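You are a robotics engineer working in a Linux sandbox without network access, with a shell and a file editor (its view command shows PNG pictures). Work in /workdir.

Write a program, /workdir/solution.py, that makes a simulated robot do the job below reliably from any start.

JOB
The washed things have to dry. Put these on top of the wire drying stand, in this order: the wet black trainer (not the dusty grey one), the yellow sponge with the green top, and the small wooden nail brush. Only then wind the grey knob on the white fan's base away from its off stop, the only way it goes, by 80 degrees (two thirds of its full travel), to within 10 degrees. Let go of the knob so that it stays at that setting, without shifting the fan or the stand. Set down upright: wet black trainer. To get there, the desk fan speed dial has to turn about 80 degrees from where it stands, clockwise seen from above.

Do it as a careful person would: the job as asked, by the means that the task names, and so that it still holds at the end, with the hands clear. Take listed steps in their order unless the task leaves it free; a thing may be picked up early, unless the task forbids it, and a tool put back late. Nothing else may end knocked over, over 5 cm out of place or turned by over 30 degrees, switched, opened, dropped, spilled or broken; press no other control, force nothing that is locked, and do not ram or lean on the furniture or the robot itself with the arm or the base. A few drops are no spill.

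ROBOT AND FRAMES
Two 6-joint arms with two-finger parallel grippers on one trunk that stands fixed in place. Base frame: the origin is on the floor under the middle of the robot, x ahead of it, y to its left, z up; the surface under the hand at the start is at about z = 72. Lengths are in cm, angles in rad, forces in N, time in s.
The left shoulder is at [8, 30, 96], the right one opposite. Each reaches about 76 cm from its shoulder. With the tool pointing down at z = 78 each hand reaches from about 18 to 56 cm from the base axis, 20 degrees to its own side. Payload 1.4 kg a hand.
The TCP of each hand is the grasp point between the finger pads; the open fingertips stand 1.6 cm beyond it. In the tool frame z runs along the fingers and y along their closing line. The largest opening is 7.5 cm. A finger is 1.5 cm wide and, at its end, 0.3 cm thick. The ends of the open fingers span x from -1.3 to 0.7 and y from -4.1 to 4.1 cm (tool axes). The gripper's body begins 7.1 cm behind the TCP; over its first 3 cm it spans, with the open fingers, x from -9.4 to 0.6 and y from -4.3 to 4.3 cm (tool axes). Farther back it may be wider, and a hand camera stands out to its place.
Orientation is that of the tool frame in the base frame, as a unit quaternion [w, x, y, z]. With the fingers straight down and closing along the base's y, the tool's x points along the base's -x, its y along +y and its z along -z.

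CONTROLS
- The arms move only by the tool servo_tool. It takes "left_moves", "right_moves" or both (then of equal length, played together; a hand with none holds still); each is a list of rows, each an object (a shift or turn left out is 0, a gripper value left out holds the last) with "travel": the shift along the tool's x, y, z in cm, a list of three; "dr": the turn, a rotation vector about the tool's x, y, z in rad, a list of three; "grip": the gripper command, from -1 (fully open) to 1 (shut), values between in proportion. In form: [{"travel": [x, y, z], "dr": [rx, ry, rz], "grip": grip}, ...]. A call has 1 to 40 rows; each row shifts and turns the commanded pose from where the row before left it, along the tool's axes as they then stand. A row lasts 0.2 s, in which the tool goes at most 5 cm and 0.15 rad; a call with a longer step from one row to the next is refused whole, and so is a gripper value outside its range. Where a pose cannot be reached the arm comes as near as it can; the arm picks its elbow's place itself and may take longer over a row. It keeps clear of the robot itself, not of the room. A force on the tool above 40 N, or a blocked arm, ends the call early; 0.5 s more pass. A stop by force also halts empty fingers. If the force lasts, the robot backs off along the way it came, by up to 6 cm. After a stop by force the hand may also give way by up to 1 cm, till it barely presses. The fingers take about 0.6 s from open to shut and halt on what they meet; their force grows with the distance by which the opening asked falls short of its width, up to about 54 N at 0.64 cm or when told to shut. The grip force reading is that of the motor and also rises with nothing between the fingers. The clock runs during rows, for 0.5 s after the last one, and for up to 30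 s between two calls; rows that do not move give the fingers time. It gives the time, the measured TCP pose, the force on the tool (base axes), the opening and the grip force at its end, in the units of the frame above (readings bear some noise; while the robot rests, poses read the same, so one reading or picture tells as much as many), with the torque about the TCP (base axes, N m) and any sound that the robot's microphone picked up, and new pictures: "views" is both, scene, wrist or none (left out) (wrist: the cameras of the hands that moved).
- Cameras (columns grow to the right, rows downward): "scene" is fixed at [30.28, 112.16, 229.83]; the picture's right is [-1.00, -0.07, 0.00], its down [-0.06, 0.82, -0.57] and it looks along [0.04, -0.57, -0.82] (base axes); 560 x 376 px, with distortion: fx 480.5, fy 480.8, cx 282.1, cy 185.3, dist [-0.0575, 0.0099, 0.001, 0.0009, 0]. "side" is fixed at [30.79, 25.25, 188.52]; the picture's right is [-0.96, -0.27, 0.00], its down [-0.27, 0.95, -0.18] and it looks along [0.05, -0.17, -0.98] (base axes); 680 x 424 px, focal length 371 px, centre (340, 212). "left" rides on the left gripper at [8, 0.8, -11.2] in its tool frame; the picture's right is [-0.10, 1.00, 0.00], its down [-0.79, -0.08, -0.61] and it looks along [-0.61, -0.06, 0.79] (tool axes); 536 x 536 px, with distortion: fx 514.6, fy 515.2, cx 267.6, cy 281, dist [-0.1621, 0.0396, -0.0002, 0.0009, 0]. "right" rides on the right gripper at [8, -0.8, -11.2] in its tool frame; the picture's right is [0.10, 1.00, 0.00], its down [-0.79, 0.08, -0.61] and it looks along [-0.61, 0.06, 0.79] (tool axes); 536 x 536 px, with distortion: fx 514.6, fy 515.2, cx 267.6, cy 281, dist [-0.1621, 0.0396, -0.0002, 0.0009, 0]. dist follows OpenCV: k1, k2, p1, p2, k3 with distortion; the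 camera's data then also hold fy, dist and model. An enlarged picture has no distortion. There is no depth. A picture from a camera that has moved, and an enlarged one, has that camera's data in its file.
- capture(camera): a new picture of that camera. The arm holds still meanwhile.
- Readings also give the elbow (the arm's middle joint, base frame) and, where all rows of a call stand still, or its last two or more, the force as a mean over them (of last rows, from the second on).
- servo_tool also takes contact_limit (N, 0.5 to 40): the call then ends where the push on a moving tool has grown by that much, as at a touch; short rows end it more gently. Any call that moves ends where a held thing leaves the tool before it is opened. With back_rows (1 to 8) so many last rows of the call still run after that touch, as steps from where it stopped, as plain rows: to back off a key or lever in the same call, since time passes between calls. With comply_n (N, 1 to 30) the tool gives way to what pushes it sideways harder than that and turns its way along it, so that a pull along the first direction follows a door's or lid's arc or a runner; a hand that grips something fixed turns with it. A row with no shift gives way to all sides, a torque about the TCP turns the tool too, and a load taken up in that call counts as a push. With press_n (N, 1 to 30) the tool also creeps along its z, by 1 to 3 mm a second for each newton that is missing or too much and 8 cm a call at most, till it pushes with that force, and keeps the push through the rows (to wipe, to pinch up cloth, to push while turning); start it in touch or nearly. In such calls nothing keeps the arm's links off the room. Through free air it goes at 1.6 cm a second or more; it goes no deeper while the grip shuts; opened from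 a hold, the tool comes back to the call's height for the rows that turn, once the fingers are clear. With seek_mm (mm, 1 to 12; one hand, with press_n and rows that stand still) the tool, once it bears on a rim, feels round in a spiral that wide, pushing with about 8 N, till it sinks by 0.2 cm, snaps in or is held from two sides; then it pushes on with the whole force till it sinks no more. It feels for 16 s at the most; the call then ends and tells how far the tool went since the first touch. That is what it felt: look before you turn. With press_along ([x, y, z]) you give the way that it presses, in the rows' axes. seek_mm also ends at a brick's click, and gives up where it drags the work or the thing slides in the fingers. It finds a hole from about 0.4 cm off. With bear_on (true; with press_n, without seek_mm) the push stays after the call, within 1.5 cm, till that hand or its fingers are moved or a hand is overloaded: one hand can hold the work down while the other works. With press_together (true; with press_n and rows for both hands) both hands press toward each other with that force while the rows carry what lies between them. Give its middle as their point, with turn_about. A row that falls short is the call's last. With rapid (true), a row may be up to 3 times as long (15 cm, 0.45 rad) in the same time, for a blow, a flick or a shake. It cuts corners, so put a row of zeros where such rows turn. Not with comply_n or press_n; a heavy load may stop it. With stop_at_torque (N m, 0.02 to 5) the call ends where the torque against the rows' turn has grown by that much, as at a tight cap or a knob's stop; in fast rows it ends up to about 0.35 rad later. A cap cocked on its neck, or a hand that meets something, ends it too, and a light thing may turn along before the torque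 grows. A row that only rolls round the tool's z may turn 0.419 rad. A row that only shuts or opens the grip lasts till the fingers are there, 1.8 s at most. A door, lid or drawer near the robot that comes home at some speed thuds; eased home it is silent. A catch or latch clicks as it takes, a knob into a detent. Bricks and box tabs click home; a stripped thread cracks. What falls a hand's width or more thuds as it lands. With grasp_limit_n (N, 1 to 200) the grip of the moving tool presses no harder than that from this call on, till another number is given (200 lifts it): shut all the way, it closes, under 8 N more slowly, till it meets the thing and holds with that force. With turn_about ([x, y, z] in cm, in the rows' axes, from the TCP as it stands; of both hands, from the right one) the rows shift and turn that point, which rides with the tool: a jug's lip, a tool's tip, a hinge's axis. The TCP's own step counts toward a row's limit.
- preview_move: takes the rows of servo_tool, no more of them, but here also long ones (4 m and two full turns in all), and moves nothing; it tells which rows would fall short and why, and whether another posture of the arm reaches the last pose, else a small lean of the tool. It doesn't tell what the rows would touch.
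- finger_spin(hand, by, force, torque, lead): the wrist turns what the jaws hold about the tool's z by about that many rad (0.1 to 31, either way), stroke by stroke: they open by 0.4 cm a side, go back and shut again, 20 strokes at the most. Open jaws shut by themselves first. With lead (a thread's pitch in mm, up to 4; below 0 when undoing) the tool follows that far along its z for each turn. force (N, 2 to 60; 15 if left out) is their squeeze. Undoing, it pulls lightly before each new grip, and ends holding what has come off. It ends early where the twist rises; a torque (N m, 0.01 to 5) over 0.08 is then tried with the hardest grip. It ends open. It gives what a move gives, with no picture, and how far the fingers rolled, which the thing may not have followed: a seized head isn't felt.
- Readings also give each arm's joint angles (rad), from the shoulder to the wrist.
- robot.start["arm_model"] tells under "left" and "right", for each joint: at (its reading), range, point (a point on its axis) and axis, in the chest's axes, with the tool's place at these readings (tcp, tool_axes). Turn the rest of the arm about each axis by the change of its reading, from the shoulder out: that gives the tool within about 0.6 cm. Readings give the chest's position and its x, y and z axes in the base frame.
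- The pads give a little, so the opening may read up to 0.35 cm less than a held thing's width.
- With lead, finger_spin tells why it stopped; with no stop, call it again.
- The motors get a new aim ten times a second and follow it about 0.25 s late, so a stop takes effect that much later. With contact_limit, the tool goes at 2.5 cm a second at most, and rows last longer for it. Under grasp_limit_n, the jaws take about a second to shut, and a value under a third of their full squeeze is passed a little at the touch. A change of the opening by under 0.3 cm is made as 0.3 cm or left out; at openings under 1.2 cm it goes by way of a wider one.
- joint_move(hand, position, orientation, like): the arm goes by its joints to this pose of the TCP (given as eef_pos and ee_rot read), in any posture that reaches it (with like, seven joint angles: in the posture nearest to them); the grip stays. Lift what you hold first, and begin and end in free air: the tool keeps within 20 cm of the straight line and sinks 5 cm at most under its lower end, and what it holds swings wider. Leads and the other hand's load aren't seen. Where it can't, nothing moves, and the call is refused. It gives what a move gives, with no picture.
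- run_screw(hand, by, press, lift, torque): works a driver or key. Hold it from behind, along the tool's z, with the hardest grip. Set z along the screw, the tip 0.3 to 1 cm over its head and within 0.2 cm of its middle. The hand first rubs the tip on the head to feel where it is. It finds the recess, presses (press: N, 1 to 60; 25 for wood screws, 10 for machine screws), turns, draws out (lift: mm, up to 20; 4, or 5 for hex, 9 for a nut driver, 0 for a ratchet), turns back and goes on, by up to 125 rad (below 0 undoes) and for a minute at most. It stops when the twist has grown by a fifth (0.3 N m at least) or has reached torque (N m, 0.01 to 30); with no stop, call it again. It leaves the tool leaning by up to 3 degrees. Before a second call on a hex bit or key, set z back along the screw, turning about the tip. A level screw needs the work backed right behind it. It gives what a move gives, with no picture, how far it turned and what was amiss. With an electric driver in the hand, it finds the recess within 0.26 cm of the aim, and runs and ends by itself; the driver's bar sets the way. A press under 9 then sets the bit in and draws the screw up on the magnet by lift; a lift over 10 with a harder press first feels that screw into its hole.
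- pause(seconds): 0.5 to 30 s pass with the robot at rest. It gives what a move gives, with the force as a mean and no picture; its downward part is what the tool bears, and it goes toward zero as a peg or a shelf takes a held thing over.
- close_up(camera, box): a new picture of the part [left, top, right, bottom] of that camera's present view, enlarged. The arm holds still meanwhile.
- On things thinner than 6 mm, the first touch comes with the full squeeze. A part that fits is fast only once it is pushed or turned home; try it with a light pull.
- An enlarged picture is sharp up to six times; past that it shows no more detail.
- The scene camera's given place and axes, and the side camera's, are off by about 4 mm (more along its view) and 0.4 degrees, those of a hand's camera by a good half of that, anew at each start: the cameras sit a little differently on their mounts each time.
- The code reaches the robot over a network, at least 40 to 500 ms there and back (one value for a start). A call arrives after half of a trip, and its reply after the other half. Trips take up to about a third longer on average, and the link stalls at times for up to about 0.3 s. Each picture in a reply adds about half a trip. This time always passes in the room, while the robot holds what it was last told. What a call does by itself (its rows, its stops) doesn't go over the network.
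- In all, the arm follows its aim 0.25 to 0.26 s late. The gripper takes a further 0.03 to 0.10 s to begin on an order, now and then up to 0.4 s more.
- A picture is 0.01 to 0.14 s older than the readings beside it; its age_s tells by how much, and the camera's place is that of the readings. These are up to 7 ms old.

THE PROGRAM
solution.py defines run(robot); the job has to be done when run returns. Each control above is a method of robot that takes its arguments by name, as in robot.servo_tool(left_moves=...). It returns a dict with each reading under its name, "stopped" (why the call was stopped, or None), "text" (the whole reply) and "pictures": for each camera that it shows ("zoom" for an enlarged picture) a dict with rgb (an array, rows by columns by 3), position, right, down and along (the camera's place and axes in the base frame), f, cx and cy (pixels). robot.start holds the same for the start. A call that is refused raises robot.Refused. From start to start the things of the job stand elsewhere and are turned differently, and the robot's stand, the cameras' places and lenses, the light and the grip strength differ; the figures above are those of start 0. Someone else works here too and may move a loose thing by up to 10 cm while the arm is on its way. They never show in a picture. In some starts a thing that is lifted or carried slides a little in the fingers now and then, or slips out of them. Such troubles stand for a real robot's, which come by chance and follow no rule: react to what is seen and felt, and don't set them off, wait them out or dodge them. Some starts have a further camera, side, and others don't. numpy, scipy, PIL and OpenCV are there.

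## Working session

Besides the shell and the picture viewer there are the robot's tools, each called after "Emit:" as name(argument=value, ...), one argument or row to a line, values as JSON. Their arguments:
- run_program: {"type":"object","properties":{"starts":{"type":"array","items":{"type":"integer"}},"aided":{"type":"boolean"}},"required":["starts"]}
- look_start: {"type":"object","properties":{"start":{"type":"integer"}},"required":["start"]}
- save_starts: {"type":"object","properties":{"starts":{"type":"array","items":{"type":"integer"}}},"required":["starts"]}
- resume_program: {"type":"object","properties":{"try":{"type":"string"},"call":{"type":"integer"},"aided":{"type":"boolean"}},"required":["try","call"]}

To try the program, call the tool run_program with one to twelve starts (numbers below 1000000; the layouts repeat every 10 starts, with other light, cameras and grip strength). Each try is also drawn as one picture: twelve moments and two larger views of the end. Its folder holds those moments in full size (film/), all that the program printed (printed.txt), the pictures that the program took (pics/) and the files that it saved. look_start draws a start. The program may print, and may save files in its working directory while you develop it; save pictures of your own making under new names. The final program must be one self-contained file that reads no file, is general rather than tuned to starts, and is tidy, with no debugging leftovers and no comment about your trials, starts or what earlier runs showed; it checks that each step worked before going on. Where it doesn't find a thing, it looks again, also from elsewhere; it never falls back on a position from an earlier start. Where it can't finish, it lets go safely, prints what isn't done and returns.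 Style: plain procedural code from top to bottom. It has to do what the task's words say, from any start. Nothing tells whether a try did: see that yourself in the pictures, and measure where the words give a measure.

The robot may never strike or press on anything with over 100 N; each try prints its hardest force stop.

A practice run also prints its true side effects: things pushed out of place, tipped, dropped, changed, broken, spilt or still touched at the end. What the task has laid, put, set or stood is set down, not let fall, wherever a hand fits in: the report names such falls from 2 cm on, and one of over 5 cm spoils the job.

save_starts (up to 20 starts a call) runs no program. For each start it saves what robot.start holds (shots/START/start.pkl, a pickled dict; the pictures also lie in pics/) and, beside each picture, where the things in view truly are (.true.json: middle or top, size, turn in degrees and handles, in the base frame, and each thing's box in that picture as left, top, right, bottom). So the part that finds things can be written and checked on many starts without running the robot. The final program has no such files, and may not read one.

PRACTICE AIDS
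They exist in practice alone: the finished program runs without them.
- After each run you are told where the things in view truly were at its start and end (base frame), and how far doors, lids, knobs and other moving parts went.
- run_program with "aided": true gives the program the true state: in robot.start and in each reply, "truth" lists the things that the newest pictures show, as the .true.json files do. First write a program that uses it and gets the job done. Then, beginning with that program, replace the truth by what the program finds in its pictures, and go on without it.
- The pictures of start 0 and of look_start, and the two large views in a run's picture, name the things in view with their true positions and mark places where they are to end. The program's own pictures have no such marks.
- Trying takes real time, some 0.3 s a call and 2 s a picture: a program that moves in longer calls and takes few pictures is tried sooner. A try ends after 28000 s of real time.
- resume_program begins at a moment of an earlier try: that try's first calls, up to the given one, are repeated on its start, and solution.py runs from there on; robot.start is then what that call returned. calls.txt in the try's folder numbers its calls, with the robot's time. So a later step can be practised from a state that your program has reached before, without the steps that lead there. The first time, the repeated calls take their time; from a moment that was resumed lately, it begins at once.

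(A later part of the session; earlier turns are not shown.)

```bash
cd /workdir && cat src/3_vision.py src/4_plan.py
```

```text
# ---------------------------------------------------------------- seeing

COLOURS = ["table", "white", "charcoal", "black", "yellow", "green", "bristle", "wood", "wires",
           "rod", "casing", "cage", "blades", "spot", "grey"]
KEY_COLOURS = {"trainer": ["charcoal"], "sponge": ["green", "yellow"], "brush": ["wood"],
               "stand": ["wires"], "fan": ["white"], "foot": ["white"], "knob": ["grey"]}
FAINT = ["bristle", "casing", "cage", "blades"]
RANGE = (20, 76), (-48, 62)
VIEW_RADII = {"trainer": 24, "sponge": 14, "brush": 14, "stand": 32, "fan": 32, "foot": 14, "knob": 3.6}


def project(picture, points):
    """Where points lie in a picture, lens distortion included."""
    offset = points - picture["position"]
    depth = np.maximum(offset @ picture["along"], 1e-3)
    x, y = offset @ picture["right"] / depth, offset @ picture["down"] / depth
    k1, k2, p1, p2, k3 = picture.get("dist", np.zeros(5))
    r2 = np.minimum(x * x + y * y, 1.2)
    gain = 1 + r2 * (k1 + r2 * (k2 + r2 * k3))
    x, y = (x * gain + 2 * p1 * x * y + p2 * (r2 + 2 * x * x),
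            y * gain + 2 * p2 * x * y + p1 * (r2 + 2 * y * y))
    return np.stack([picture["cx"] + picture["f"] * x,
                     picture["cy"] + picture.get("fy", picture["f"]) * y], -1)


def fill(view, image, points, value):
    """Paint the outline of a convex solid into an image of this view."""
    seen = (points - view.position) @ view.lens
    pixels = (16 * seen[:, :2] / np.maximum(seen[:, 2:], 1.0)).astype(np.int32)
    if seen[:, 2].max() > 1:
        cv2.fillConvexPoly(image, cv2.convexHull(pixels), value, shift=4)


def ground(view, height):
    """The point at this height that each pixel of the view looks at."""
    reach = (height - view.position[2]) / np.minimum(view.rays[..., 2:], -1e-3)
    return view.position + view.rays * reach


def within(points, xs, ys):
    x, y = points[..., 0], points[..., 1]
    return (x > xs[0]) & (x < xs[1]) & (y > ys[0]) & (y < ys[1])


def disc(radius):
    return cv2.getStructuringElement(cv2.MORPH_ELLIPSE, (2 * max(1, round(radius)) + 1,) * 2)


def robot_mask(world, view):
    mask = np.zeros(view.rays.shape[:2], np.uint8)
    for hand in SHOULDERS:
        at, opening = station(world, hand), world.readings[hand + "_grip_width"]
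        if np.linalg.norm(at[:3] - view.position) < 15:
            own = np.zeros_like(mask)
            for part in hand_parts(opening):
                fill(view, own, apply(tool_place(at), part), 1)
            mask |= cv2.dilate(own, disc(0.018 * view.focal))
            continue
        balls = hand_balls(opening)
        centres = np.vstack([apply(tool_place(at), balls[:, :3]), arm_posture(hand, at[None])[0][0]])
        radii = np.pad(balls[:, 3] + 1.3, (0, len(centres) - len(balls)), constant_values=5.5)
        for centre, radius in zip(centres, radii):
            if (centre - view.position) @ view.axes[2] > 10:
                fill(view, mask, centre + radius * unit(np.arange(12) * 30 * DEG) @ view.axes, 1)
    if ((TRUNK - view.position) @ view.axes[2]).min() > 10:
        fill(view, mask, TRUNK, 1)
    return mask


def grade_colours(view, rgb):
    """For each colour, how much each pixel looks like it (-1 to 1), judged against the table."""
    def above(value, limit, width):
        return np.clip((value - limit) / width, -1, 1)

    def every(*grades):
        return np.min(grades, 0)

    logs = np.log(cv2.GaussianBlur(rgb, (0, 0), 0.8) + 6)
    tones = np.dstack([logs[..., 0] - logs[..., 1], logs[..., 2] - logs[..., 1], logs[..., 1]])
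    table = view.valid & within(ground(view, TABLE_Z), (24, 75), (-42, 70))
    samples = tones[table if table.sum() > 200 else view.valid]
    pinkness = samples[:, 0] + samples[:, 1]
    reference = np.median(samples[pinkness >= np.percentile(pinkness, 45)], 0)
    red, blue, light = np.moveaxis(tones - reference, -1, 0)

    pink = red + blue + 0.08 * light
    white = every(above(light, 0.45, 0.2), above(-red, 0.05, 0.05), above(blue, -0.2, 0.08))
    wood = every(above(light, 0.15, 0.2), above(-blue, 0.13, 0.08),
                 above(blue, -0.5, 0.1), above(red + 0.2 * light, -0.15, 0.08))
    sharp = np.log(rgb[..., 1] + 6)
    thin = cv2.morphologyEx(sharp, cv2.MORPH_TOPHAT, disc(0.6 * view.scale))
    mesh = cv2.morphologyEx(thin, cv2.MORPH_CLOSE, disc(1.1 * view.scale))
    mesh = np.log(cv2.morphologyEx(mesh, cv2.MORPH_OPEN, disc(1.1 * view.scale)) + 0.02)
    wires = above(mesh - np.percentile(mesh[view.valid], 35), 0.5, 0.3)
    spot = cv2.morphologyEx(light, cv2.MORPH_BLACKHAT, disc(2.3 * view.scale))
    sky = cv2.dilate(above(blue - red, 0.42, 0.1), disc(1.0 * view.scale))
    view.light = light
    view.tones = tones - reference #DEV
    view.reference = reference #DEV
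    return {
        "table": every(above(pink, -0.17, 0.06), above(blue, -0.15, 0.07), above(-red, -0.25, 0.1)),
        "white": white,
        "charcoal": every(above(-pink, 0.17, 0.06), above(-light, -0.5, 0.15),
                          above(red, -0.46, 0.06), above(blue, -0.24, 0.06)),
        "black": above(-light, 1.15, 0.4),
        "yellow": every(above(-blue, 0.3, 0.12), above(-pink, 0.35, 0.12), above(red, -0.4, 0.1)),
        "green": every(above(-red, 0.36, 0.12), above(-blue, 0.12, 0.08)),
        "bristle": 0.3 * np.maximum(wood, white),
        "wood": wood,
        "wires": wires,
        "rod": wires + 3 * above(thin, 0.3, 0.3) + 2,
        "casing": 0.3 * white,
        "cage": 0.1 * np.maximum(wires, white),
        "blades": 0.1 * np.maximum(wires, white) + 0.4 * (sky + 1),
        "spot": 4 * every(above(spot, 0.42, 0.2), above(light + spot, 0.5, 0.2)) + 3,
        "grey": above(-light, -np.percentile(light[view.valid], [4, 55]).mean(), 0.15),
    }


def make_view(world, picture, centre, radius, size=220):
    """Re-aim a picture at a ball of this radius, undistorted, with the robot masked out."""
    position = np.array(picture["position"], float)
    distance = np.linalg.norm(centre - position)
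    along = (centre - position) / distance
    right = np.cross(picture["down"], along)
    right /= np.linalg.norm(right)
    axes = np.array([right, np.cross(along, right), along])
    scale, middle = size / 2 / radius, (size - 1) / 2
    focal = scale * distance
    rows, columns = (np.mgrid[:size, :size] - middle) / focal
    view = SimpleNamespace(position=position, axes=axes, scale=scale, focal=focal,
                           lens=axes.T @ [[focal, 0, 0], [0, focal, 0], [middle, middle, 1]],
                           rays=np.dstack([columns, rows, np.ones_like(rows)]) @ axes)
    pixels = project(picture, position + view.rays).astype(np.float32)
    height, width = picture["rgb"].shape[:2]
    view.valid = within(pixels, (1, width - 2), (1, height - 2)) & (robot_mask(world, view) == 0)
    if view.valid.sum() < 500:
        return None
    smooth = cv2.GaussianBlur(picture["rgb"].astype(np.float32), (0, 0), 0.4 * picture["f"] / focal)
    view.rgb = cv2.remap(smooth, pixels, None, cv2.INTER_LINEAR, borderMode=cv2.BORDER_REPLICATE)
    grades = grade_colours(view, view.rgb)
    view.grades = np.array([0 * view.light] + [grades[colour] for colour in COLOURS], np.float32)
    return view


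def grade_of(view, colours):
    return view.grades[[1 + COLOURS.index(colour) for colour in colours]].max(0)


def visible(world, view, name, place):
    """The pixels in which neither the robot nor another known thing stands before this one."""
    covered = np.zeros(view.valid.shape, np.uint8)
    for other, where in world.places.items():
        if other == "stand":
            before = place[2, 3] < STAND_Z - 4
        else:
            nearer = (where - place)[:3, 3] @ (view.position - place[:3, 3]) > 0
            before = nearer or name == "stand"
        if name in ("foot", "knob") and other == "fan":
            continue
        if before and other != name and (where[:3, 3] - view.position) @ view.axes[2] > 10:
            for _, part in MODELS[other]:
                fill(view, covered, apply(where, part), 1)
    return view.valid & (cv2.dilate(covered, disc(0.6 * view.scale)) == 0)


def paint(view, name, place):
    """An image that holds, for each pixel, the colour of the model's part seen there."""
    labels = np.zeros(view.valid.shape, np.uint8)
    from_above = (view.position - place[:3, 3]) @ place[:3, 2] > 0
    for colour, part in MODELS[name][::1 if from_above else -1]:
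        fill(view, labels, apply(place, part), 1 + COLOURS.index(colour))
    return labels


def fit(world, views, name, guesses, steps):
    """Move each guessed place until the model covers its colours; return the best and its quality.

    The quality (up to 1) tells how well the thing stands out from what lies around it.
    """
    masks = [visible(world, view, name, guesses[0]) for view in views]
    grades = [(view.grades * mask).ravel() for view, mask in zip(views, masks)]
    pixels = np.arange(masks[0].size)
    # With the height free, the thing is shifted across and along the line of sight.
    ways = views[0].axes if steps[2] else np.eye(3)

    def cover(place):
        return sum(grade[paint(view, name, place).ravel() * np.intp(len(pixels)) + pixels].sum()
                   for view, grade in zip(views, grades))

    def settle(place, share, trials):
        def changed(x):
            return nudged(place, x[:3] @ ways, x[3:], middle_of(name, place))
        best, value = climb(lambda x: cover(changed(x)), share * np.array(steps), trials)
        return value, changed(best)

    found = [(0, guess) for guess in guesses]
    for keep, share, trials in ((None, 1, 35), (3, -0.7, 100), (1, 0.4, 400), (1, -0.3, 400)):
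        found = sorted((settle(place, share, trials) for _, place in found[:keep]),
                       key=lambda pair: -pair[0])
    place = found[0][1]
    inner, outer, shown = [], [], 0.0
    for view, mask in zip(views, masks):
        labels = paint(view, name, place)
        body = ~np.isin(labels, [0] + [1 + COLOURS.index(colour) for colour in FAINT])
        ring = (cv2.dilate(np.uint8(body), disc(2 * view.scale)) > 0) & (labels == 0) & mask
        inner.append(np.take_along_axis(view.grades, labels[None], 0)[0][body & mask])
        outer.append((grade_of(view, ["table"]) - grade_of(view, KEY_COLOURS[name]))[ring] / 2)
        shown = max(shown, len(inner[-1]) / max(1, body.sum()))
    inner, outer = np.concatenate(inner), np.concatenate(outer)
    if shown < 0.25 or len(outer) < 50:
        return place, 0.0
    return place, (inner.clip(-1, 1).mean() + outer.mean()) / 2


def fit_near(world, name, place, pictures, steps=(1.5, 1.5, 0, 0, 0, 0.15)):
    """Fit a thing close to a given place."""
    views = [make_view(world, picture, middle_of(name, place), VIEW_RADII[name])
             for picture in pictures if picture]
    views = [view for view in views if view]
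    return fit(world, views, name, [place], steps) if views else (place, 0.0)


def hunches(view, name, height, count):
    """The likeliest points for the thing's middle, at this height, within the arms' range."""
    points = ground(view, height)
    grade = grade_of(view, KEY_COLOURS[name]) * view.valid
    width = 0.17 * np.ptp(CORNERS[name][:, 1]) * view.scale
    around = (grade_of(view, ["table"]) - grade) * view.valid
    heat = cv2.GaussianBlur(grade, (0, 0), width) + 0.4 * cv2.GaussianBlur(around, (0, 0), 3 * width)
    heat[~(view.valid & within(points, *RANGE))] = -9
    for _ in range(count):
        peak = np.unravel_index(heat.argmax(), heat.shape)
        if heat[peak] > 0:
            yield points[peak]
        heat[np.linalg.norm(points - points[peak], axis=-1) < 0.45 * VIEW_RADII[name]] = -9


def search(world, pictures, name, support=TABLE_Z):
    """Look for a thing, turned any way, in the given part of these pictures."""
    height = support + {"trainer": 5, "sponge": 3, "brush": 3, "stand": 12.6, "fan": 1.5}[name]
    wide = []
    for picture in pictures:
        distance = np.linalg.norm(picture["position"] - [48, 0, height])
        wide.append(make_view(world, picture, picture["position"] + distance * picture["along"],
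                              distance * min(0.65, picture["cx"] / picture["f"]), 440))
    points = []
    for point in (point for view in wide if view for point in hunches(view, name, height, 4)):
        if all(np.linalg.norm(point - other) > 4 for other in points):
            points.append(point)
    best = (None, 0.0)
    for point in points:
        views = [make_view(world, picture, point + UP * 14 * (name == "fan"), VIEW_RADII[name])
                 for picture in pictures]
        angles = {"trainer": range(0, 360, 45), "fan": range(-120, 121, 20)}.get(name, range(0, 180, 45))
        guesses = [place_at([*point[:2], support], turn(UP * angle * DEG)) for angle in angles]
        if any(views):
            found = fit(world, [v for v in views if v], name, guesses, [2, 2, 0, 0, 0, 0.3])
            if found[1] > best[1] and within(found[0][:3, 3], *RANGE):
                best = found
    return best


# ---------------------------------------------------------------- planning

def solids_of(name, place):
    if name == "stand":
        return [apply(place, block([-15.3, 15.3], [-12.8, 12.8], [0, 12.8]))]
    if name == "fan":
        return [apply(place, part) for _, part in MODELS[name]]
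    return [apply(place, CORNERS[name])]


def gap_meter(solids):
    """A function that gives the distance from points to the nearest of these convex solids."""
    faces = [np.unique(ConvexHull(solid).equations.round(3), axis=0) for solid in solids]
    firsts = np.cumsum([0] + [len(f) for f in faces[:-1]])
    planes = np.vstack(faces)
    return lambda points: np.maximum.reduceat(
        points @ planes[:, :3].T + planes[:, 3], firsts, axis=-1).min(-1)


def obstacles(world, without=()):
    return gap_meter([TRUNK] + [solid for name, place in world.places.items()
                                if name not in without for solid in solids_of(name, place)])


def ball_gaps(gap, stations, balls):
    """Gap of each of the hand's balls at each station, to the obstacles and to the table."""
    points = stations[:, None, :3] + balls[:, :3] @ tool_axes(stations).transpose(0, 2, 1)
    return gap(points) - balls[:, 3], points[..., 2] - TABLE_Z - balls[:, 3]


def arm_gaps(gap, hand, stations):
    links, spare = arm_posture(hand, stations)
    return gap(links[:, :5]) - 4.0, spare


def room(gap, hand, stations, balls):
    """The least gap between the obstacles and the hand or arm, over all these stations."""
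    return min(ball_gaps(gap, stations, balls)[0].min(), arm_gaps(gap, hand, stations)[0].min())


def load_balls(name, in_hand):
    corners = CORNERS[name][::max(1, len(CORNERS[name]) // 40)]
    return np.column_stack([apply(in_hand, corners), np.zeros(len(corners))])


def plan_path(world, hand, goal, balls, without=()):
    """Stations from where the hand is to the goal, by way of two points that keep it clear."""
    start, gap = station(world, hand), obstacles(world, without)

    def shortfalls(path):
        to_things, to_table = ball_gaps(gap, path, balls)
        to_arm, spare = arm_gaps(gap, hand, path)
        gaps = np.hstack([np.minimum(to_things, to_table + 1), to_arm, 2 + spare[:, None]])
        wanted = np.minimum(3.5, np.linspace(gaps[0], gaps[-1], len(path)).clip(0.5) + 1)
        return (wanted - gaps).clip(0), gaps[1:-1].min()

    def path_by(vias):
        legs = [start, *vias, goal]
        return np.vstack([np.linspace(a, b, 9)[:-1] for a, b in zip(legs, legs[1:])] + [goal])

    def merit(vias):
        path = path_by(vias)
        length = np.linalg.norm(np.diff(path, axis=0) * [1, 1, 1, 15, 40, 25], axis=1).sum()
        return -(shortfalls(path)[0].max(1) ** 2).sum() - 0.05 * length

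    top = max(start[2], goal[2])
    tries = [np.array([raised(a, top + rise - a[2]) for a in np.linspace(start, goal, 11)[picks]])
             for rise in (0, 5, 10, 16) for picks in ([0, 10], [3, 7], [0, 5], [5, 10])]
    vias = max(tries, key=merit)
    leaning = 0 if world.held else 0.2
    change, _ = climb(lambda x: merit(vias + x.reshape(2, 6)), [4, 4, 4, 0.3, 0, leaning] * 2, 300)
    vias = vias + change.reshape(2, 6)
    if shortfalls(route([start, *vias, goal], 1.0))[1] < -0.5:
        return None
    return [*vias, goal]


def grips(name, place):
    """Ways to take the thing as it lies: (station, opening, width between the pads, merit)."""
    axes, corners = place[:3, :3], apply(place, CORNERS[name])
    if name == "trainer":
        holds = [(apply(place, [-5.7, 2.5 * side, 5.6]), axes[:, 1] * side, 4.4, 0.9)
                 for side in (1, -1)]
        leans, twists = (12, 22, 28, 34, 40), (0, -20, 20)
    else:
        middle = middle_of(name, place)
        middle[2] = max(corners[:, 2].min() + 2.3, corners[:, 2].max() - 1.5)
        holds = [(middle, axis, min(OPEN, width + 3), width)
                 for axis, width in zip(axes.T, np.ptp(CORNERS[name], axis=0))
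                 if abs(axis[2]) < 0.7 and width < OPEN - 1]
        leans, twists = (0, 10, 20, 28, 35, 42), (0,)
    for (point, outward, opening, width), way, lean, twist in product(holds, (1, -1), leans, twists):
        # The trainer's wall leans inward, and the fingers are rolled to match it.
        roll = WALL_ROLL * way if name == "trainer" else 0
        heading = wrap(bearing(outward * way) - np.pi / 2 + twist * DEG)
        yield (np.array([*point, heading, roll, lean * DEG]), opening, width,
               -abs(lean - 24) / 15 - abs(twist) / 10)


def plan_spot(world, name, hand, in_hand, opening, posture):
    """The best station for setting the thing on the stand with this roll and lean; its merit."""
    stand, load = world.places["stand"], load_balls(name, in_hand)
    grid = apply(stand, block(np.arange(-13, 14, 1.3), np.arange(-11, 12, 1.3), [0]))
    headings = bearing(stand[:3, 3] - SHOULDERS[hand]) + np.arange(-80, 81, 10) * DEG
    spots = np.array([[*point, heading, *posture] for point in grid for heading in headings])
    axes = tool_axes(spots).transpose(0, 2, 1)
    points = load[:, :3] @ axes
    spots[:, 2] = STAND_Z - points[..., 2].min(1)
    points = apply(np.linalg.inv(stand), points + spots[:, None, :3])
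    hover = 4.0
    spare = np.minimum(arm_posture(hand, spots)[1], arm_posture(hand, raised(spots, hover))[1])
    inside = ([15.3, 12.8] - abs(points[..., :2])).min((1, 2))
    # The first things leave free the corner that is easiest to reach. A trainer may jut out.
    free = np.clip(apply(np.linalg.inv(stand), [30, -18, TABLE_Z]), [-10, -7.5, 0], [10, 7.5, 0])
    away = np.linalg.norm((points - free)[..., :2], axis=-1).min(1)
    least, ample, leave = {"trainer": (-1.5, 1.0, 15), "sponge": (1, 2.5, 8), "brush": (1, 3, 0)}[name]
    merit = np.minimum(inside, ample) + 0.5 * np.minimum(away - leave, 0)
    merit += np.minimum(spare, 2)
    order = [i for i in np.argsort(-merit) if inside[i] > least and spare[i] > 0.7]

    gap = obstacles(world, without=(name, "stand"))
    balls = np.vstack([hand_balls(opening), load])
    knob_hand = np.vstack([apply(tool_place(s), hand_balls(OPEN)[:, :3])
                           for s in knob_stations(world.places["fan"])])
    best, best_merit = None, -np.inf
    for i in order:
        if merit[i] <= best_merit:
            break
        clear = room(gap, hand, np.array([spots[i], raised(spots[i], hover), backed(spots[i], 7)]), balls)
        middle = apply(stand, points[i].mean(0))
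        in_way = max(0, 11 - np.linalg.norm(knob_hand - middle, axis=1).min())
        value = merit[i] - max(0, 3.5 - clear) - in_way
        if clear > 1.2 and value > best_merit:
            best, best_merit = spots[i], value
    return best, best_merit


def plan_grip(world, name, hands):
    """The best way to take the thing for which there is also a spot on the stand."""
    place = world.places[name]
    gap, options = obstacles(world, without=(name,)), []
    for hand, (grip, opening, width, merit) in product(hands, grips(name, place)):
        descent = np.array([grip, backed(grip, 2), backed(grip, 4), backed(grip, HOVER), raised(grip, 4)])
        spare = arm_posture(hand, descent)[1].min()
        clear = room(gap, hand, descent, hand_balls(opening)) if spare > 0.5 else 0
        if clear > 0.5:
            merit += 0.5 * min(spare, 3) + 1.2 * min(clear, 3) + (hand == hands[0])
            options.append(SimpleNamespace(hand=hand, station=grip, opening=opening,
                                           width=width, merit=merit))
    best, best_merit = None, -np.inf
    for option in sorted(options, key=lambda o: -o.merit)[:12]:
        in_hand = np.linalg.inv(tool_place(option.station)) @ place
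        _, merit = plan_spot(world, name, option.hand, in_hand, option.opening, option.station[4:])
        if option.merit + merit > best_merit:
            best, best_merit = option, option.merit + merit
    return best


def knob_station(fan, back, height, lean, swing=0.0):
    """The hand before the knob, pointing at it from a heading swung off the fan's axis (degrees)."""
    spot = KNOB - back * unit(swing * DEG) + height * UP
    return station_of(fan @ tool_place(np.array([*spot, swing * DEG, 0, lean * DEG])))


def knob_stations(fan):
    return [knob_station(fan, *KNOB_GRIP, swing) for swing in (-12, 12)] + [
        knob_station(fan, *KNOB_NEAR), knob_station(fan, *KNOB_FAR)]


HOVER = 8.0
WALL_ROLL = 8 * DEG
KNOB_GRIP = (0.8, 4.9, 65)
KNOB_NEAR = (5.0, 8.5, 45)
KNOB_FAR = (10.0, 12.5, 20)
```

```bash
cd /workdir && cat src/5_motion.py src/6_job.py src/dev.py lg.sh dv.py
```

```text
# ---------------------------------------------------------------- moving and looking

def call(world, control, **arguments):
    reply = getattr(world.robot, control)(**arguments)
    if "time_s" in reply:
        world.readings = reply
    return reply


def station(world, hand):
    w, x, y, z = world.readings[hand + "_ee_rot"]
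    axes = Rotation.from_quat([x, y, z, w]).as_matrix()
    return station_of(place_at(world.readings[hand + "_eef_pos"], axes))


def move(world, hand, goals, step=3.0, **options):
    """Drive the hand through these stations; return why it was stopped, if it was."""
    path = route([station(world, hand), *goals], step)
    axes = tool_axes(path)
    rows = [{"travel": (shift @ a).tolist(), "dr": Rotation.from_matrix(a.T @ b).as_rotvec().tolist()}
            for shift, a, b in zip(np.diff(path[:, :3], axis=0), axes, axes[1:])]
    for first in range(0, len(rows), 40):
        reply = call(world, "servo_tool", **{hand + "_moves": rows[first:first + 40]}, **options)
        if reply["stopped"]:
            return reply["stopped"]
    return None


def reach(world, hand, goals, step=3.0, slack=0.25, **options):
    """Move, then take up what the soft joints have left undone."""
    stopped = move(world, hand, goals, step, **options)
    for _ in range(3):
        error = goals[-1] - station(world, hand)
        if stopped or max(np.linalg.norm(error[:3]), 12 * np.linalg.norm(error[3:])) < slack:
            break
        stopped = move(world, hand, goals[-1:], 1.0, **options)
    return stopped


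def set_fingers(world, hand, opening, **options):
    """Open or shut the fingers; return the opening that they come to."""
    row = {"grip": float(np.clip(1 - 2 * opening / OPEN, -1, 1))}
    return call(world, "servo_tool", **{hand + "_moves": [row]}, **options)[hand + "_grip_width"]


def travel(world, hand, goal, slack=0.25, without=()):
    """Go to a station along a clear path; return whether the hand got there."""
    balls = hand_balls(world.readings[hand + "_grip_width"])
    if world.held:
        balls = np.vstack([balls, load_balls(world.held.name, world.held.in_hand)])
    path = plan_path(world, hand, goal, balls, without)
    if path is None or reach(world, hand, path, 2.0 if world.held else 3.0, slack):
        return False
    return np.linalg.norm((station(world, hand) - goal)[:3]) < 1.5 + slack


def park(world):
    for hand, goal in PARKED.items():
        if np.linalg.norm((station(world, hand) - goal)[:3]) > 4:
            travel(world, hand, goal, slack=3)


def snap(world, camera, centre=None, radius=None):
    """A picture from this camera, enlarged around a ball if one is given; None if out of view."""
    if centre is None:
        return call(world, "capture", camera=camera)["pictures"][camera]
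    whole = snap(world, camera) if camera in SHOULDERS else world.robot.start["pictures"][camera]
    pixels = project(whole, centre + radius * np.vstack([np.eye(3), -np.eye(3)]))
    size = whole["rgb"].shape[1::-1]
    low, high = np.clip([pixels.min(0), pixels.max(0)], 0, size).astype(int)
    if (high - low).min() < 16:
        return None
    box = [*low.tolist(), *high.tolist()]
    return call(world, "close_up", camera=camera, box=box)["pictures"]["zoom"]


def fixed_pictures(world, *ball):
    return [snap(world, camera, *ball) for camera in world.robot.start["pictures"]
            if camera not in SHOULDERS]


def find(world, names):
    """Locate things with the fixed cameras."""
    park(world)
    pictures = fixed_pictures(world)
    for name in names:
        world.places.pop(name, None)
        place, quality = search(world, pictures, name)
        if quality < 0.35:
            raise Unfinished(f"the {name} was not found")
        world.places[name] = place


# ---------------------------------------------------------------- the job

def look_again(world, name, hand=None):
    """Fit a thing near its last known place, with a hand's camera or else the fixed ones."""
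    place = world.places[name]
    if hand:
        return fit_near(world, name, place, [snap(world, hand)], (1, 1, 1, 0, 0, 0.1))
    return fit_near(world, name, place, fixed_pictures(world, middle_of(name, place), VIEW_RADII[name]))


def pick_up(world, name, hands):
    """Come down on the thing in steps, looking at each; return whether it is held and lifted."""
    grip = plan_grip(world, name, hands)
    if grip is None:
        raise Unfinished(f"the {name} cannot be reached")
    hand, target = grip.hand, grip.station
    on_thing = np.linalg.inv(world.places[name]) @ tool_place(target)
    set_fingers(world, hand, OPEN)
    if not travel(world, hand, backed(target, HOVER), slack=0.6):
        return False
    for next_height, allowed in ((4.0, 5.0), (0.0, 2.5), (None, 2.0)):
        place, quality = look_again(world, name, hand)
        if quality < 0.35 or shifted_by(name, world.places[name], place) > allowed:
            break
        if next_height is None:
            force = 200 if name == "trainer" else 15
            width = set_fingers(world, hand, 0, grasp_limit_n=force)
            in_hand = np.linalg.inv(tool_place(station(world, hand))) @ world.places.pop(name)
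            world.held = SimpleNamespace(name=name, hand=hand, in_hand=in_hand, width=width,
                                         opening=grip.opening, posture=target[4:])
            reach(world, hand, [raised(target, 4)], 1.0, slack=0.8)
            return True
        world.places[name] = place
        target = station_of(place @ on_thing)
        if next_height == 0:
            reach(world, hand, [backed(target, 4)], 1.0, slack=0.3)
            set_fingers(world, hand, grip.opening)
        if reach(world, hand, [backed(target, next_height)], 1.0, 0.3 + next_height / 10, contact_limit=9):
            break
    move(world, hand, [backed(target, 4), backed(target, HOVER)], 1.5)
    return False


def set_on_stand(world):
    held = world.held
    name, hand = held.name, held.hand
    snap(world, hand)
    spot, _ = plan_spot(world, name, hand, held.in_hand, held.opening, held.posture)
    if spot is None:
        raise Unfinished(f"there is no room for the {name}")
    ok = travel(world, hand, raised(spot, 4), slack=0.5)
    snap(world, hand)
    world.places["stand"], _ = look_again(world, "stand")
    for _ in range(4 if ok else 0):
        before = station(world, hand)[2]
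        move(world, hand, [raised(spot, -1.0)], 0.5, contact_limit=7)
        after = station(world, hand)[2]
        if after < spot[2] + 0.3 or before - after < 0.3:
            break
    world.places[name] = tool_place(spot) @ held.in_hand
    set_fingers(world, hand, held.opening)
    world.held = None
    at = station(world, hand)
    move(world, hand, [backed(at, 2), backed(at, 8)], 1.2)
    look_again(world, name, hand)
    park(world)
    if ok:
        world.places[name], _ = look_again(world, name)
    return ok


def look_at_knob(world, outlook, angle):
    """From an outlook before the fan, fit the fan's foot and return the knob's angle."""
    travel(world, "right", knob_station(world.places["fan"], *outlook), slack=0.6)
    picture = snap(world, "right")
    fan, quality = fit_near(world, "foot", world.places["fan"], [picture], (1, 1, 1.5, 0.04, 0.04, 0.1))
    world.places["fan"] = fan
    guess = fan @ place_at(KNOB, turn(-UP * angle * DEG))
    zoom = snap(world, "right", middle_of("knob", guess), 4)
    knob, quality = fit_near(world, "knob", guess, [zoom], (0.3, 0.3, 0.6, 0, 0, 0.2))
    return -bearing((np.linalg.inv(fan) @ knob)[:3, 0]) / DEG


def wind_knob(world, by):
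    hand = "right"
    fan = world.places["fan"]
    set_fingers(world, hand, 4.4)
    reach(world, hand, [knob_station(fan, 4, 6.2, 62, 12), knob_station(fan, 3, 5.2, 65, 12)], 1.5)
    strokes = int(np.ceil(abs(by) / 22))
    swing = by / strokes / 2
    for _ in range(strokes):
        reach(world, hand, [knob_station(fan, *KNOB_GRIP, swing)], 0.7, slack=0.15)
        snap(world, hand)
        set_fingers(world, hand, 0, grasp_limit_n=7)
        move(world, hand, [knob_station(fan, *KNOB_GRIP, s) for s in np.linspace(swing, -swing, 5)[1:]], 0.7)
        set_fingers(world, hand, 4.4)
    reach(world, hand, [knob_station(fan, *KNOB_GRIP, 0), knob_station(fan, 4, 6.2, 62), knob_station(fan, *KNOB_NEAR)], 1.5, slack=1)
    set_fingers(world, hand, OPEN)


def set_knob(world):
    set_fingers(world, "right", OPEN)
    look_at_knob(world, KNOB_FAR, 0)
    look_at_knob(world, KNOB_NEAR, 0)
    wind_knob(world, 80)
    look_at_knob(world, KNOB_NEAR, 80)
    look_at_knob(world, KNOB_FAR, 80)
    park(world)


def run(robot):
    world = SimpleNamespace(robot=robot, readings=robot.start, places={}, held=None)
    try:
        for hand in PARKED:
            move(world, hand, [raised(station(world, hand), 7), PARKED[hand]])
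        find(world, ["fan", "stand", "trainer", "sponge", "brush"])
        for name, hands in JOBS:
            for _ in range(3):
                if pick_up(world, name, hands) and set_on_stand(world):
                    break
                find(world, [name])
        set_knob(world)
    except Unfinished as reason:
        print("Not done:", reason)


JOBS = (("trainer", ["left"]), ("sponge", ["right", "left"]), ("brush", ["left", "right"]))


# ================= DEV HARNESS
import pickle as _pk, time as _tm, traceback as _tb
_LOG=open('log.txt','w'); _T={}; _REC=[]; _IMS=[]; _S={'pic':None}
def log(*a): print(*a,file=_LOG,flush=True)
_KEY={'trainer':'wet trainer','brush':'nail brush','stand':'wire drying stand','sponge':'sponge','fan':'desk fan speed dial','knob':'desk fan speed dial','foot':'desk fan speed dial'}
def _true(n):
    T=_T; t=T.get(_KEY[n])
    if t is None: return None
    if n=='sponge': c=np.array(t['corners'])[:,:2]; D=(c[:,None]-c).reshape(-1,2); d=np.linalg.norm(D,axis=1); yaw=bearing(D[abs(d-9).argmin()]) if abs(d-9).min()<abs(d-6).min()+.1 else bearing(D[abs(d-6).argmin()])+np.pi/2; z=t['centre'][2]-1.6
    elif n in('fan','knob','foot'): yaw=(T.get('desk fan',{'yaw':-129})['yaw']+90)*DEG-(n=='knob')*t['now']*DEG; z=72
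    else: yaw=t.get('yaw',0)*DEG; z=t['foot_top_z'][0]
    return place_at(np.array([*t['centre'][:2],z])+6*unit(yaw)*(n in('fan','foot')),turn(UP*yaw))
def _err(n,P):
    Q=_true(n)
    if Q is None or P is None: return ''
    return 'err %s tilt %s'%(np.r_[(P-Q)[:3,3],wrap(bearing(P[:3,0])-bearing(Q[:3,0]),2*np.pi if n in('trainer','fan','knob','foot') else np.pi)/DEG].round(1),_T[_KEY[n]].get('tilt'))
np.set_printoptions(suppress=True)
def _st(s): return ' '.join('%.1f'%v for v in np.r_[s[:3],s[3:]/DEG])
_call=call
def call(world,control,**a):
    r=_call(world,control,**a)
    for t in r.get('truth',[]):
        if 'centre' in t:
            o=_T.get(t['name'])
            if o and t['name'] in _KEY.values() and (np.linalg.norm(np.subtract(o['centre'],t['centre']))>.09 or abs(o.get('now',0)-t.get('now',0))>.4): log('      truth',t['name'],t['centre'],t.get('yaw',''),t.get('tilt',''),t.get('now',''))
            _T[t['name']]=t
    if control=='servo_tool':
        h='left' if 'left_moves' in a else 'right'; rows=a[h+'_moves']
        log('%6.1f'%r['time_s'],h[0],'n%d'%len(rows),('grip %.2f'%rows[0]['grip']) if 'grip' in rows[0] else '',_st(station(world,h)),'w',r[h+'_grip_width'],'F',np.round(r[h+'_wrist_force']).astype(int),('STOP '+r['stopped'][:75]) if r['stopped'] else '',r.get('sound',''))
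    elif r.get('pictures'):
        for k,p in r['pictures'].items():
            p=dict(p); p['jpg']=cv2.imencode('.png' if a.get('camera') in SHOULDERS else '.jpg',p.pop('rgb'))[1]
            _REC.append(dict(camera=a.get('camera'),key=k,pic=p,T=dict(_T),places=dict(world.places),held=world.held and dict(vars(world.held)),r={k:v for k,v in world.readings.items() if k not in('pictures','truth','text','arm_model')}))
    return r
_fit=fit
def fit(world,views,name,guesses,*a,**k):
    P,q=_fit(world,views,name,guesses,*a,**k)
    if len(guesses)==1 or name=='knob':
        log('   fit',name,'#%d'%(len(_REC)-1),'q %.2f'%q,'up',(P[:2,2]/DEG).round(0),'moved %.1f'%shifted_by(name,guesses[0],P),_err(name,P))
        for v in views:
            im=np.clip(v.rgb[:,:,::-1]*1.3,0,255).astype(np.uint8); im[~v.valid]//=2
            im[cv2.morphologyEx(paint(v,name,P),cv2.MORPH_GRADIENT,np.ones((2,2),np.uint8))>0]=(0,255,0)
            im=cv2.resize(im,(220,220)); cv2.putText(im,'%d %s %.2f'%(len(_REC)-1,name,q),(2,12),0,.45,(0,255,255)); _IMS.append(im)
    return P,q
_search=search
def search(world,pictures,name,*a,**k):
    P,q=_search(world,pictures,name,*a,**k); log('   search',name,'#%d'%(len(_REC)-1),'q %.2f'%q,P is not None and (P[:3,3].round(1),P[:3,2].round(1)),_err(name,P)); return P,q
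_plan_grip=plan_grip
def plan_grip(world,name,*a,**k):
    g=_plan_grip(world,name,*a,**k); log('== grip',name,g and (g.hand,_st(g.station),round(float(g.merit),1))); return g
_plan_spot=plan_spot
def plan_spot(world,name,*a,**k):
    s,m=_plan_spot(world,name,*a,**k)
    if world.held: log('== spot',name,s is not None and _st(s),round(float(m),1))
    return s,m
_plan_path=plan_path
def plan_path(world,hand,goal,*a,**k):
    p=_plan_path(world,hand,goal,*a,**k); log('   path',' > '.join(_st(s) for s in p) if p else 'NONE to '+_st(goal)); return p
_run=run
def run(robot):
    for t in robot.start.get('truth',[]):
        if 'centre' in t: _T[t['name']]=t
    t0=_tm.process_time()
    try: _run(robot)
    except Exception: log(_tb.format_exc()); print(_tb.format_exc()[-600:])
    log('cpu',_tm.process_time()-t0); _pk.dump(_REC,open('rec.pkl','wb'))
    if _IMS:
        while len(_IMS)%8: _IMS.append(0*_IMS[0])
        cv2.imwrite('fits.jpg',np.vstack([np.hstack(_IMS[i:i+8]) for i in range(0,len(_IMS),8)]))
#!/bin/bash
# lg.sh run [pattern]: key lines of a log
grep -E "${2:-fit|search|==|STOP|grip|truth|NONE|Error|line|cpu}" /workdir/runs/$1*/log.txt | cut -c1-150 | sed 's/  */ /g'
# offline vision harness
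import sys,time,json,pickle,glob
exec(''.join(open('src/'+f).read() for f in('1_head.py','2_shapes.py','3_vision.py','4_plan.py')))
from sheet import sheet
def station(world,hand):
    w,x,y,z=world.readings[hand+'_ee_rot']
    return station_of(place_at(world.readings[hand+'_eef_pos'],Rotation.from_quat([x,y,z,w]).as_matrix()))
KEY={'trainer':'wet trainer','brush':'nail brush','stand':'wire drying stand','sponge':'sponge','fan':'desk fan speed dial'}
def truth_file(i):
    T={}
    for c in ('scene','side'):
        for t in json.load(open(f'shots/{i}/pics/000_{c}.true.json'))['things']:
            if 'centre' in t: T[t['name']]=t
    return T
def true_place(T,n):
    if n=='foot': n='fan'
    if n=='knob': F=true_place(T,'fan'); return F@place_at(KNOB,turn(-UP*T[KEY['fan']]['now']*DEG))
    t=T[KEY[n]]
    if n=='sponge': c=np.array(t['corners'])[:,:2]; D=(c[:,None]-c).reshape(-1,2); d=np.linalg.norm(D,axis=1); yaw=bearing(D[abs(d-9).argmin()]) if abs(d-9).min()<abs(d-6).min()+.1 else bearing(D[abs(d-6).argmin()])+np.pi/2; z=t['top_z']-3.2
    elif n=='fan': yaw=(T['desk fan']['yaw']+90)*DEG; z=72
    else: yaw=t['yaw']*DEG; z=t['foot_top_z'][0]
    return place_at(np.array([*t['centre'][:2],z])+6*unit(yaw)*(n=='fan'),turn(UP*yaw))
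def err(n,P,Q):
    if P is None: return np.array([99,99,99,99.])
    return np.r_[(P-Q)[:3,3],wrap(bearing(P[:3,0])-bearing(Q[:3,0]),2*np.pi if n in('trainer','fan','foot','knob') else np.pi)/DEG]
def show(view,name,place,txt='',grades=None):
    im=np.clip(view.rgb[:,:,::-1]*1.2,0,255).astype(np.uint8); im[~view.valid]//=2
    g=grades or [c for c in dict(MODELS[name])]; G=np.zeros_like(im)
    for k,c in enumerate(g[-3:]): G[...,k]=(view.grades[1+COLOURS.index(c)].clip(-1,1)*view.valid+1)*127
    if place is not None:
        L=paint(view,name,place); e=cv2.morphologyEx(L,cv2.MORPH_GRADIENT,np.ones((2,2),np.uint8))>0; im[e]=(0,255,0)
    im=np.hstack([im,G]); cv2.putText(im,txt,(2,12),0,.42,(0,255,255)); return im
def records(run):
    R=pickle.load(open(glob.glob(f'runs/{run}*/rec.pkl')[0],'rb'))
    for e in R:
        e['pic']['rgb']=cv2.imdecode(e['pic']['jpg'],1); e['w']=SimpleNamespace(readings=e['r'],places=dict(e['places']),held=e['held'] and SimpleNamespace(**e['held']))
    return R
```

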